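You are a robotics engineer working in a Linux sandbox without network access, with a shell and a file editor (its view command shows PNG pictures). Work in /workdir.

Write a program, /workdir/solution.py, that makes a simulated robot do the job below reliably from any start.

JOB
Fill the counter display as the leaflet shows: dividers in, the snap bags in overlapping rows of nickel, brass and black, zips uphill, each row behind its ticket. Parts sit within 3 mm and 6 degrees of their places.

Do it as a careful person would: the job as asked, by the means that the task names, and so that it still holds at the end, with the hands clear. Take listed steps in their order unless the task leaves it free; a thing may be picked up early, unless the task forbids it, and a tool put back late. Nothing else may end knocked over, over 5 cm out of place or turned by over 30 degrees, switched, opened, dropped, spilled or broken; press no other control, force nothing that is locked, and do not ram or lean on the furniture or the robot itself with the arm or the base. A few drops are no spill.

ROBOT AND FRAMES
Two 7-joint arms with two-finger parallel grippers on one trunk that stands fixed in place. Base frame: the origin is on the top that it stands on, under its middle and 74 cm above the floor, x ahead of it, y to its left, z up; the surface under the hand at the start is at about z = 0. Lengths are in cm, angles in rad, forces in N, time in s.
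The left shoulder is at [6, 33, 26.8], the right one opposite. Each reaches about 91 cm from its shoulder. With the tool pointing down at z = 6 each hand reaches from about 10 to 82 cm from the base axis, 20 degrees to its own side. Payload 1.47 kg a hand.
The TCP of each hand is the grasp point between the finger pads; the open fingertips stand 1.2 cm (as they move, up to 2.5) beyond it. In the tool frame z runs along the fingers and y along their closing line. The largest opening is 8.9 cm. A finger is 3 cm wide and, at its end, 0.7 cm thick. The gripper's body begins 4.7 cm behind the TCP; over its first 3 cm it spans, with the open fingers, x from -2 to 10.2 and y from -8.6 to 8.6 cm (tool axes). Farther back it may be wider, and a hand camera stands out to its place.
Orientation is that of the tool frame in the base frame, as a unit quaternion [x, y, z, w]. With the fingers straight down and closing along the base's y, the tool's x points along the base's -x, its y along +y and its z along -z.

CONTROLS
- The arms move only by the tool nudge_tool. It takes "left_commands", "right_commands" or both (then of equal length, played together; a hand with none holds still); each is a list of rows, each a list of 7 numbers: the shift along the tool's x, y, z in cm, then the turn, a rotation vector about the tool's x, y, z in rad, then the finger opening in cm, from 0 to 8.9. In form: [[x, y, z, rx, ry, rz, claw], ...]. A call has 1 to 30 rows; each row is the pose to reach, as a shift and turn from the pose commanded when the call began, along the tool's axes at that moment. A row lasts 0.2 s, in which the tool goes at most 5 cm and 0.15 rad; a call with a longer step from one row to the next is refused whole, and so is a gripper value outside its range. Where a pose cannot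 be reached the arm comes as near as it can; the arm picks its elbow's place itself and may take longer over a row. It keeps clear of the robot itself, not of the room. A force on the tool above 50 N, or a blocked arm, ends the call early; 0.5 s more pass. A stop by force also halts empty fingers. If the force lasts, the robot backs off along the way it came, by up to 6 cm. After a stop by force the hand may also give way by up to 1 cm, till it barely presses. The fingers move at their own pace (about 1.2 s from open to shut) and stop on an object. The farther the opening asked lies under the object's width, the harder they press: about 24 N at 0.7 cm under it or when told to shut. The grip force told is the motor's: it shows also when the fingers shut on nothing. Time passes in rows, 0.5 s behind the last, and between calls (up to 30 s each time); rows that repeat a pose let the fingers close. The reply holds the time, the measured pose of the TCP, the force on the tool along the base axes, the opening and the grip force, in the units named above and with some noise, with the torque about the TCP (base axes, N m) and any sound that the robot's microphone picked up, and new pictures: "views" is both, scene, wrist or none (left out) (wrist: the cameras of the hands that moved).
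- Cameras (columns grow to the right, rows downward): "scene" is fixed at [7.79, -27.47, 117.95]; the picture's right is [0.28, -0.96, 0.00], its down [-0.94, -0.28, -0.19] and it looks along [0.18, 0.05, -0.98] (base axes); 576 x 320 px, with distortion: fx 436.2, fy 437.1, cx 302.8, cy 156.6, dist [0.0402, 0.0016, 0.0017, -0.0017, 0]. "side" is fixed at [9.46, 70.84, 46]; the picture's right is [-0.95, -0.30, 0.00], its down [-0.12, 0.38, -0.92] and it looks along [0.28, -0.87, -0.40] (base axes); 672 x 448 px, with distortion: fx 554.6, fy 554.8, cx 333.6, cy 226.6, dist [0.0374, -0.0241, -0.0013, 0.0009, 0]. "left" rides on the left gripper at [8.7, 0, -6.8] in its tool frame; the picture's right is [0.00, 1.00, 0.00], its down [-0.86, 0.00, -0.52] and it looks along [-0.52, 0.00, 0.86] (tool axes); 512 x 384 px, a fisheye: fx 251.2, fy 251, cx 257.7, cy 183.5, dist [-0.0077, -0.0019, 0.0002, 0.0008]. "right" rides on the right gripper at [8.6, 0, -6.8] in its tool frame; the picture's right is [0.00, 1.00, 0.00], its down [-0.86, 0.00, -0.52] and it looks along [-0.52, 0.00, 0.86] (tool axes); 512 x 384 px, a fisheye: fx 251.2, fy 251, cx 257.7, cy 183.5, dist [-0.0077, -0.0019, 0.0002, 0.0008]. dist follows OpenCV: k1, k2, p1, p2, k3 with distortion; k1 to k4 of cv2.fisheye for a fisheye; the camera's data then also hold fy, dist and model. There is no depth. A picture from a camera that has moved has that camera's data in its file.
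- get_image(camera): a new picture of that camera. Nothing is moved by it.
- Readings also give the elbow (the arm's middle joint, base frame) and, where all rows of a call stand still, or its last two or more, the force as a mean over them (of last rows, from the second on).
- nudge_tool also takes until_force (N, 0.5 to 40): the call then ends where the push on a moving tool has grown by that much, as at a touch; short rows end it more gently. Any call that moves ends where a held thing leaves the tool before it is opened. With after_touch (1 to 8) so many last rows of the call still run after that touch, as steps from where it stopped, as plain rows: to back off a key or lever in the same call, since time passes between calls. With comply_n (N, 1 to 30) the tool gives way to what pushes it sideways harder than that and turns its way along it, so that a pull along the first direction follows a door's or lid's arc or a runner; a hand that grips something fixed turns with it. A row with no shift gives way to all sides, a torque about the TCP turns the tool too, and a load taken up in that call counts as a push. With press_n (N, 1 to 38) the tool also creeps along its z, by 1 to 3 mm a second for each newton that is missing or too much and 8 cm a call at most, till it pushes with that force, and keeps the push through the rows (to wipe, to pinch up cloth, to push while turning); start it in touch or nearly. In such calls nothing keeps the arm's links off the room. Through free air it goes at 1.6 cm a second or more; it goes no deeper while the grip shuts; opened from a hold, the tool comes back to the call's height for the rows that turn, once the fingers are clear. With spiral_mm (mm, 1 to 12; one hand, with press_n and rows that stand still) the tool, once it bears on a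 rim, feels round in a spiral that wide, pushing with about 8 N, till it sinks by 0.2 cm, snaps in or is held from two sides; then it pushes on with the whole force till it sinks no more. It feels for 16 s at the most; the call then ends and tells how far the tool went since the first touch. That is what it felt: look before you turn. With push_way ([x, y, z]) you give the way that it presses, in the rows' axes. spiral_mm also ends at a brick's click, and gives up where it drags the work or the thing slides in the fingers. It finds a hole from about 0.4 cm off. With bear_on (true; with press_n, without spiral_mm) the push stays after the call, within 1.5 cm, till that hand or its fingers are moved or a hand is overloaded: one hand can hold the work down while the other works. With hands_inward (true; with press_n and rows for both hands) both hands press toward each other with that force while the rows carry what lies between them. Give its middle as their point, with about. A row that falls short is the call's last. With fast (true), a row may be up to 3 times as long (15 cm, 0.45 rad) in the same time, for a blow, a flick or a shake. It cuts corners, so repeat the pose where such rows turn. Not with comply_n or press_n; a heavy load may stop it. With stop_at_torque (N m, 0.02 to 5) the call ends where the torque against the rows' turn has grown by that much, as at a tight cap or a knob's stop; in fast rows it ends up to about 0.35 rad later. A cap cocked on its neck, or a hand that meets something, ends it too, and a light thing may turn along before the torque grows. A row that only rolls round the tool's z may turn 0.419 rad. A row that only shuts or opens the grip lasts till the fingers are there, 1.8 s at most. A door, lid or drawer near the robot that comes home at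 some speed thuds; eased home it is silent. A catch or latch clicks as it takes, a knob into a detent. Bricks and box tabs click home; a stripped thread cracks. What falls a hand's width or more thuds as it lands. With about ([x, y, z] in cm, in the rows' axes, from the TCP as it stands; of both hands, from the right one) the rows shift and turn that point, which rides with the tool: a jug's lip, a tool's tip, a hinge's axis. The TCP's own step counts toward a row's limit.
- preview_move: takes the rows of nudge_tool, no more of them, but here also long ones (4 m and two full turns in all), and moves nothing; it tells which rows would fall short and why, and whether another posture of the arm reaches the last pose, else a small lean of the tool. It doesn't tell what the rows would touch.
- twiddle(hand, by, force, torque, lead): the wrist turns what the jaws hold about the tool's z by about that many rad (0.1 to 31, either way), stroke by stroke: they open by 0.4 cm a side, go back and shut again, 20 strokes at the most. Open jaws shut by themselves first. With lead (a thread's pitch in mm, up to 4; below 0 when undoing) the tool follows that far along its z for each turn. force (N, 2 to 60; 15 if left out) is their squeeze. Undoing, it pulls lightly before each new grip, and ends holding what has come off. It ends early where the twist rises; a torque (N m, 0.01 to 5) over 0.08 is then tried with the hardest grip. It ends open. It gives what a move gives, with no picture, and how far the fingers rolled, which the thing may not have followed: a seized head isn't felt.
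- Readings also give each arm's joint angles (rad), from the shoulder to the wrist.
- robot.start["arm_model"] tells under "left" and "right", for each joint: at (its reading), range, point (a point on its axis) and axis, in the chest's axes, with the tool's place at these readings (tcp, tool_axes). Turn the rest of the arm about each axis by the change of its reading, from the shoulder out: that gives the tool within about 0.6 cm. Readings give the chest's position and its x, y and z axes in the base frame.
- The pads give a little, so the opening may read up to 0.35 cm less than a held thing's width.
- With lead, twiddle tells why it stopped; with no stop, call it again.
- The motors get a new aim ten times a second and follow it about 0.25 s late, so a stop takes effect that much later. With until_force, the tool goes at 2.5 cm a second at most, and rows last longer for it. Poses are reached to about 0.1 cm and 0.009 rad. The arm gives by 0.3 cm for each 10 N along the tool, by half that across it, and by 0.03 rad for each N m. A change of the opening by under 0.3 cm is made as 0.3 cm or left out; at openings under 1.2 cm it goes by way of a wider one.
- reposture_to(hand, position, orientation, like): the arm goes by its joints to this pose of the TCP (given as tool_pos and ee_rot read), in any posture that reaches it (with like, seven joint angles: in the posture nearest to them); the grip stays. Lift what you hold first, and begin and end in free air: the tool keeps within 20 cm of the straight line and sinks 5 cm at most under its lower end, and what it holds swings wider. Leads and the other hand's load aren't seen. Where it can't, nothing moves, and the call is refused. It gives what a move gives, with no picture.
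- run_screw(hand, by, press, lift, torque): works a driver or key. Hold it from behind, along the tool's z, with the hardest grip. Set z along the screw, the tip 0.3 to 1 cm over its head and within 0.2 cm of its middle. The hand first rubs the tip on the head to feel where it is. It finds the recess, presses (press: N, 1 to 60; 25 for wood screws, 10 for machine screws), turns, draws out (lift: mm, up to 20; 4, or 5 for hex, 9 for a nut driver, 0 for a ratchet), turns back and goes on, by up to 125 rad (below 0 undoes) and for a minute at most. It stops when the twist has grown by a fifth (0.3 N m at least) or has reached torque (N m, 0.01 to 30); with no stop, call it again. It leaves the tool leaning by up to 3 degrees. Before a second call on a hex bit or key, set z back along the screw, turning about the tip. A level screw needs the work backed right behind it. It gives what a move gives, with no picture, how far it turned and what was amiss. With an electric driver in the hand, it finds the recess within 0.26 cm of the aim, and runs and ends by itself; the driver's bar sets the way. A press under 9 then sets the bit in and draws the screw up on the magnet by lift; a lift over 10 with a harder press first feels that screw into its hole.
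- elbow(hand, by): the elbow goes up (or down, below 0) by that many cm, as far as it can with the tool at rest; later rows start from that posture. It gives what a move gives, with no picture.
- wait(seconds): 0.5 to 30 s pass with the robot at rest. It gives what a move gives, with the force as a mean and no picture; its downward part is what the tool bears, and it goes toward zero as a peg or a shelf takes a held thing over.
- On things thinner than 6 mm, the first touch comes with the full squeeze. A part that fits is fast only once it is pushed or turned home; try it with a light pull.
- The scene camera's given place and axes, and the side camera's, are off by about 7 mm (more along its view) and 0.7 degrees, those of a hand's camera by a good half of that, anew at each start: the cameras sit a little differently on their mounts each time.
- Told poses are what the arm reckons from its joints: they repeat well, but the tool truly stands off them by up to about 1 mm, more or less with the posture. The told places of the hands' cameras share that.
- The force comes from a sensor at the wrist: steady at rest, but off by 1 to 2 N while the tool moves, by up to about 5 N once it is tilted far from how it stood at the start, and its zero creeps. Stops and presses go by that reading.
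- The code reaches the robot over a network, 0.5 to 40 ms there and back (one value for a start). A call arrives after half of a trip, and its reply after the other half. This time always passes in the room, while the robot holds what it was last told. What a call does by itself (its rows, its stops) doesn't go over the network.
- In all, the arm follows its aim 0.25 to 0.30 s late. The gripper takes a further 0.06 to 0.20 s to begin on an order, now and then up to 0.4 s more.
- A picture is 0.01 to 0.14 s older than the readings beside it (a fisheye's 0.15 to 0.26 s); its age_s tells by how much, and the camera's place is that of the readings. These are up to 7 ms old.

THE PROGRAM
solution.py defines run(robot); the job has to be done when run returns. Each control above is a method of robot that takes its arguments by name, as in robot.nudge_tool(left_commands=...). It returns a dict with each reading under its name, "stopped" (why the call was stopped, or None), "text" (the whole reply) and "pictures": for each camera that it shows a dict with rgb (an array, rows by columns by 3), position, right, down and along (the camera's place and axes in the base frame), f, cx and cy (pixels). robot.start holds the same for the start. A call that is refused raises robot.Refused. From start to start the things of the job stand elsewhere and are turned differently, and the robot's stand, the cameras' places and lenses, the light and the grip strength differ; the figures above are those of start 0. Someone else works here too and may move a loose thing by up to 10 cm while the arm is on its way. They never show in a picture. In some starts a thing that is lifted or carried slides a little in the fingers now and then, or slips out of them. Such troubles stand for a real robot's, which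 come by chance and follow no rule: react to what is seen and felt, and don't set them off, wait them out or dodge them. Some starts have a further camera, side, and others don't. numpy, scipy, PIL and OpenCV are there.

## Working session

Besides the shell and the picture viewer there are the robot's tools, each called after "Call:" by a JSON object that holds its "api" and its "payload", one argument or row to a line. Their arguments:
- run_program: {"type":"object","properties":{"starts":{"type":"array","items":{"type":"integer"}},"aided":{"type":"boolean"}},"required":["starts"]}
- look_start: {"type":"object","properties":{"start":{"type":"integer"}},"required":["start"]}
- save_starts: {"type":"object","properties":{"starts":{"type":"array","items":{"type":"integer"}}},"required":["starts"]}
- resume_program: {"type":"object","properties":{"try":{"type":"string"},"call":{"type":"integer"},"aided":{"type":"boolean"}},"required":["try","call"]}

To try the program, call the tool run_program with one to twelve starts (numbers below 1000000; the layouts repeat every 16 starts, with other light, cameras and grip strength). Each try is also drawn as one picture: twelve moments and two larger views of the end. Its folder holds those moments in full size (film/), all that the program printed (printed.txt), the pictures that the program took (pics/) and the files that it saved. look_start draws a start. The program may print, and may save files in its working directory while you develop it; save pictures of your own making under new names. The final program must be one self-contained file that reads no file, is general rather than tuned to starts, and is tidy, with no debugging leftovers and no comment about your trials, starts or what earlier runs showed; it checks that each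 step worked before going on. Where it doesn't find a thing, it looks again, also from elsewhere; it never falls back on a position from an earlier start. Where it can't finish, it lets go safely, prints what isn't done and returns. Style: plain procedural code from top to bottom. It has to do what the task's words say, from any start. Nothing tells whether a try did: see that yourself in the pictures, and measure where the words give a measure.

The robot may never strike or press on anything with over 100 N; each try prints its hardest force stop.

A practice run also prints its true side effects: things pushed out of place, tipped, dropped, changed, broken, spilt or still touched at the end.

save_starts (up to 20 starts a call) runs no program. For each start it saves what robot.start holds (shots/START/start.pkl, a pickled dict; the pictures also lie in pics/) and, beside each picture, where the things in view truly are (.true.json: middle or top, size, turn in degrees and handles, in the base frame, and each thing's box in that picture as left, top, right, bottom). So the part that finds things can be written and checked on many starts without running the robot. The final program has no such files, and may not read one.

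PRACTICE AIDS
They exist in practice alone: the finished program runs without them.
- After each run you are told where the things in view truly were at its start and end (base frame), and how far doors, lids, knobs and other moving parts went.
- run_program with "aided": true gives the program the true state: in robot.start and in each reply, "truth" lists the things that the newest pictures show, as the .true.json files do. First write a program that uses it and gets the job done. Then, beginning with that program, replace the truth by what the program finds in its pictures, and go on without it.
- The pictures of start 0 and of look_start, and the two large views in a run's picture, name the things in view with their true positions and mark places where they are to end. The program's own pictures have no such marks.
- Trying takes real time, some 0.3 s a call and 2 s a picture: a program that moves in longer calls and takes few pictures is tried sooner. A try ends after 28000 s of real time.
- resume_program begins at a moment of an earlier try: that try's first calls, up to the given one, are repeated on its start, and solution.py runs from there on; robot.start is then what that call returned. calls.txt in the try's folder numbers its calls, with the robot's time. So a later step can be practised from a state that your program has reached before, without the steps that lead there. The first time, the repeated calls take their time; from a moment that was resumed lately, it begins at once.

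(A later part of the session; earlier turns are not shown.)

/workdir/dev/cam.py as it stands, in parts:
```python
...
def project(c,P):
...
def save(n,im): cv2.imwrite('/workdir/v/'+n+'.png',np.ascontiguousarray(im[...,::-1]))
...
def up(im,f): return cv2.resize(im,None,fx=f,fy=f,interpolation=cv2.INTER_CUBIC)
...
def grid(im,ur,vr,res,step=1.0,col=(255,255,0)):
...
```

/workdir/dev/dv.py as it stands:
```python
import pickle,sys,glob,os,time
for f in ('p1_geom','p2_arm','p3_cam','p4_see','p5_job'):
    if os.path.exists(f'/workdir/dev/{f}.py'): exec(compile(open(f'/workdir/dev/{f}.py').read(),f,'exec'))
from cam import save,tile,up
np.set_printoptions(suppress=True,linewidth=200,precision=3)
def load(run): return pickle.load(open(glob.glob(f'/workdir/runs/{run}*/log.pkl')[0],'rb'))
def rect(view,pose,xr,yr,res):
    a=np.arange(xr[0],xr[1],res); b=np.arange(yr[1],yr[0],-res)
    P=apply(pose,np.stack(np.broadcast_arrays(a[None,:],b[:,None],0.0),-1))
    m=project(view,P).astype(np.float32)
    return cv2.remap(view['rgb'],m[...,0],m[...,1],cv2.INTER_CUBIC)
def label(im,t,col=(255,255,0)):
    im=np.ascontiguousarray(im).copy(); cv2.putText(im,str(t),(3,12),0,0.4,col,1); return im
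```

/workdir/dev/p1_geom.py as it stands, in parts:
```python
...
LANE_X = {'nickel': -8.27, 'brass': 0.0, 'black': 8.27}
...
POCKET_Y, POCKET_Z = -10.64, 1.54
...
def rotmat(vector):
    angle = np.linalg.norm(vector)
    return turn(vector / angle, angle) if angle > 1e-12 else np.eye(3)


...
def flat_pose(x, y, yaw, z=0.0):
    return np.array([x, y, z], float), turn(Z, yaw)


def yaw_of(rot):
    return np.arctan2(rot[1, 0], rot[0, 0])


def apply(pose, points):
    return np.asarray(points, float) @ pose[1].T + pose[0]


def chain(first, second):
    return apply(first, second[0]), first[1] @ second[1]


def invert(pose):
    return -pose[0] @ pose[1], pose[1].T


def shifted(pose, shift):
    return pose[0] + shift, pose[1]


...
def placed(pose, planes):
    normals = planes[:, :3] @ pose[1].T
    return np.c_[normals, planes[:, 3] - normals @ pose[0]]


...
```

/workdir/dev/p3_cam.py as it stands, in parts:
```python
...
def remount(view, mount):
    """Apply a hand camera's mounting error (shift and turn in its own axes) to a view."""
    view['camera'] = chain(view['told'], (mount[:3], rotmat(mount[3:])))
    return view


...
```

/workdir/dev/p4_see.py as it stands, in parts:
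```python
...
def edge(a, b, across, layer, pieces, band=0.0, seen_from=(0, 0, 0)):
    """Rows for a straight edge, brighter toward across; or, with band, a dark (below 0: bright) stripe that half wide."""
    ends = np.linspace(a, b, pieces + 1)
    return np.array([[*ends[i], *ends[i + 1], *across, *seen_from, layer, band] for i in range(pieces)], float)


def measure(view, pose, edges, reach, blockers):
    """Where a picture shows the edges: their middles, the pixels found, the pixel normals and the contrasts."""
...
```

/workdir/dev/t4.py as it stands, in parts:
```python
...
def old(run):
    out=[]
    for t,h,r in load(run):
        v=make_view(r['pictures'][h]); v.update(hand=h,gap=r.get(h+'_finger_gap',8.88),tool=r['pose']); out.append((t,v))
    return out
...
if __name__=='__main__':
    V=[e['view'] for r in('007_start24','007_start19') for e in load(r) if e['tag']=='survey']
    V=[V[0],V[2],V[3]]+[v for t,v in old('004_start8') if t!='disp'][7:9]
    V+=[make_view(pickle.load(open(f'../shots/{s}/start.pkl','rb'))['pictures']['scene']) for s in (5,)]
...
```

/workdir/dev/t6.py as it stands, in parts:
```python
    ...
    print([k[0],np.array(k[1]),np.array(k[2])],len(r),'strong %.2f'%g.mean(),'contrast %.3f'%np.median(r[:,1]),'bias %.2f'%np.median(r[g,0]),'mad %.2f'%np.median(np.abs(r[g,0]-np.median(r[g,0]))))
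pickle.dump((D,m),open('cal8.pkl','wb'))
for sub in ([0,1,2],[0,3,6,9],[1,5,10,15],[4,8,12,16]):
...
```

```bash
cd /workdir/dev; cat > t7.py <<'EOF'
from t4 import *
V=[v for t,v in old('004_start8') if t=='disp']
D,m=pickle.load(open('cal8.pkl','rb'))
for v in V: remount(v,m)
E=DISPLAY_EDGES.copy(); ex=[]
for x in LANE_X.values():
    for s in(-1,1): ex.append(edge([x+s*3.15,POCKET_Y-0.12,POCKET_Z],[x+s*3.15,POCKET_Y+0.12,POCKET_Z],s*X,LIGHT,1))
E=np.vstack([E]+ex); mid=(E[:,:3]+E[:,3:6])/2
def kind(k):
    if k[13]==0.205: return 'slot'
    if k[13]==0.24: return 'pocket'
    if k[12]==0 and abs(k[6])==1: return 'pend'
    if k[12]==0: return 'strip'
    if abs(k[6])==1: return 'side'
    if k[7]==-1: return 'back'
    return 'bot'
K=np.array([kind(k) for k in E]); sg=np.sign(mid[:,0]); pend=np.where(K=='pend',E[:,6],0)
B={'W':(K=='side')[:,None]*sg[:,None]*X,'hw':(K=='side')[:,None]*Z,'by':(K=='back')[:,None]*Y,'bz':(K=='back')[:,None]*Z,
   'py':np.isin(K,['pocket','pend'])[:,None]*Y,'pz':np.isin(K,['pocket','pend'])[:,None]*Z,'pl':pend[:,None]*X,'px':((K=='pend')*np.round(mid[:,0]/8.27-0.38*pend))[:,None]*X,'sx':((K=='slot')*sg)[:,None]*X}
names=list(B); Bm=np.array([B[n] for n in names],float)
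SL=np.array([1,1,0.1,0.003,0.003,0.1]); obs=[]
for v in V:
    P,sh,n=fit([v],D,E,[],(3,2),SL,own=DISPLAY_SOLIDS)
    M,px,nr,c=measure(v,P,E,2.5,[placed(P,s) for s in DISPLAY_SOLIDS]); ok=c>0.03
    idx=np.array([np.argmin(np.linalg.norm(mid-a,axis=1)) for a in M]); obs.append((P,idx[ok],px[ok],nr[ok]))
def res(x,raw=False):
    M=mid+np.tensordot(x[:len(names)],Bm,1); d=x[len(names):].reshape(-1,6); out=[]
    for v,(P,i,px,nr),dd in zip(V,obs,d): out.append(((project(v,apply(chain(P,(dd[:3],rotmat(dd[3:]))),M[i]))-px)*nr).sum(1))
    e=np.concatenate(out)
    if raw: return e
    return np.r_[np.sign(e)*np.sqrt(np.log1p((e/0.4)**2))*2,(d/SL).ravel(),x[:len(names)]/0.2]
x=least_squares(res,np.zeros(len(names)+6*len(V)),x_scale='jac',max_nfev=15).x
print(dict(zip(names,x[:len(names)].round(3)))); e=res(x,True); kk=K[np.concatenate([o[1] for o in obs])]
for k in set(kk): print(k,(kk==k).sum(),np.median(e[kk==k]).round(2),np.median(np.abs(e[kk==k])).round(2))
# bags
def bag_edges(top,foot,w):
    r=[edge([-2.2,top,0.9],[2.2,top,0.9],-Y,HAZE,3),edge([-2.2,-foot,0.9],[2.2,-foot,0.9],Y,HAZE,3)]
    for s in(-1,1): r+=[edge([s*w,3.2,0.9],[s*(w+0.1),5.0,0.9],-s*X,HAZE,2),edge([s*w,-2.8,0.9],[s*w,2.8,0.9],-s*X,HAZE,3)]
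    return np.vstack(r)
E=bag_edges(5.3,3.1,2.45); mid=(E[:,:3]+E[:,3:6])/2; rows=[]; ims=[]
for run in('007_start24','007_start19'):
    for e in load(run):
        if e['tag']=='bagtop':
            b=e['bag']; v=e['view']; P0=chain(flat_pose(*b['centre'][:2],np.radians(b['yaw'])),(np.array([0,-1.2,0]),np.eye(3)))
            P,sh,n=fit([v],P0,E,[],(9,6,3),[1,1,1e-3,1e-4,1e-4,0.2],faint=0.006)
            M,px,nr,c=measure(v,P,E,4,[]); miss=((project(v,apply(P,M))-px)*nr).sum(1)/14
            d=chain(invert(P0),P); print(b['name'][:6],d[0][:2],np.degrees(yaw_of(d[1])).round(1),'%.2f'%sh,(miss*100).round().astype(int),(c*1000).round().astype(int))
            ims.append(rect(v,shifted(P,0.9*Z),(-4,4),(-5,7),0.04).astype(float))
im=np.mean(ims,0).astype(np.uint8)
from cam import grid
save('m',up(grid(im,(-4,4),(-5,7),0.04),2))
EOF
python3 t7.py
```

```text
{'W': np.float64(0.064), 'hw': np.float64(0.119), 'by': np.float64(0.029), 'bz': np.float64(-0.087), 'py': np.float64(0.027), 'pz': np.float64(0.024), 'pl': np.float64(-0.041), 'px': np.float64(-0.021), 'sx': np.float64(-0.002)}
strip 638 0.01 0.06
bot 12 0.38 0.38
slot 413 -0.01 0.07
back 130 0.01 0.05
pend 66 0.04 0.23
side 315 0.0 0.07
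pocket 139 0.01 0.1
nickel [0.057 0.001] -0.5 0.69 [ -4  -1  -6 -29 -25  -7  -2  -1 -25 -25 -29  28  27   1  29  -5] [40 49 52  0  0 43 42 50  0  0  0  0 74 45  0 89]
nickel [0.329 0.098] 3.0 0.56 [ -1  -1 -20 -25 -25  -1   0  -1  -7 -14 -29  27  29  -1  -2 -14] [ 39  34  31   0   0  33  33  30 102  89   0  45   0  36  47 114]
nickel [-0.265  0.097] 1.3 0.50 [ -1   0  -9 -25  -3  -8  26  25  -1  -1  -7   1  -2  -8 -13 -29] [38 12 18  0 20 17 16 18 59 60 51 22 35 23 26  0]
brass  [0.339 0.008] 1.8 0.81 [ 0 -7 -2 -3  0 -2  2  2  4 -7 -6 29 28 -1  2 16] [ 57  72  80  62  75  87  68 102  83  68  25   0  61  55  67  85]
brass  [0.157 0.024] 2.0 0.56 [ 0 -4 -1 -7 -5  0 -2  1 -1 19  5 29 29 16 17 21] [27 44 40 25 25 24 36 34 28 11  7  0  0  5 -1 20]
brass  [-0.183  0.295] -1.0 0.56 [-1  7 -2 10 14  2 29 25  2 -2 27  5 -3 26  0  0] [ 34  65  87  26 -13   1   0   0  31  44   8  74  75  12  39  57]
black  [ 0.268 -0.   ] 1.6 0.81 [-8 -3 -4 -5 -2 -2  7  1  1 -4 -2 26 26 -4 -1  6] [41 62 52 46 56 49 40 39 62 41 52 40 52 54 32 66]
black  [ 0.391 -0.039] -0.6 0.75 [ -7  -3   0  -1 -10 -12  27  27  -4  -2   4   6   2  -2  -6  -7] [25 33 71 26 18 23 30 27 38 28 24 71 38 25 22 32]
black  [-0.236  0.205] -0.2 0.75 [ -1   1   2   0   0  -1  27  20  -3   0 -22   5   1  -1  -6  -8] [58 34 33 54 52 55 50 39 46 34 45 25 26 53 39 33]
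nickel [-0.016  0.363] -0.5 0.56 [  3   5  -3 -24 -29   6  29  29 -14   0  -1   2  -2   1  -8  -9] [ 35  31  44 125   0  38   0   0 107 126 116  50  49  51  71  74]
nickel [-0.258  0.473] -5.1 0.50 [ -4   0  -2 -11 -26   0  25  25 -29 -27 -19   1   1   1 -13 -27] [ 36  33  35 101  90  34   0   0   0  62 145  55  50  48  68  86]
brass  [-0.178  0.333] -2.7 0.62 [-1  2 12  2  5  0 25 25  6 11 27  1  2 13  0  0] [ 29  42 110  49  28  28   0   0  31   5  20  60  37  10  24  36]
brass  [-0.103  0.314] -2.0 0.56 [ 0  1 12  7  6 -2 29 29  9  9 29  6  0  9 -1  0] [36 35 44 25 28 23  0  0 59 17  0 42 45  9 28 52]
black  [-0.169  0.343] 3.4 0.50 [  1   5  -5 -23  10  20   5   1   0 -17   2  29  29 -11   1   6] [33 35 41 23 21 21 38 30 98 58 43  0  0 58 46 63]
black  [-0.158  0.176] -1.4 0.62 [ -2   9  13  -3   4   0  26  25   0   1   5  12  11 -21  -4   0] [ 58  90  48  34  47  49 111  87  55  63  66  38  72  49  50  64]
```

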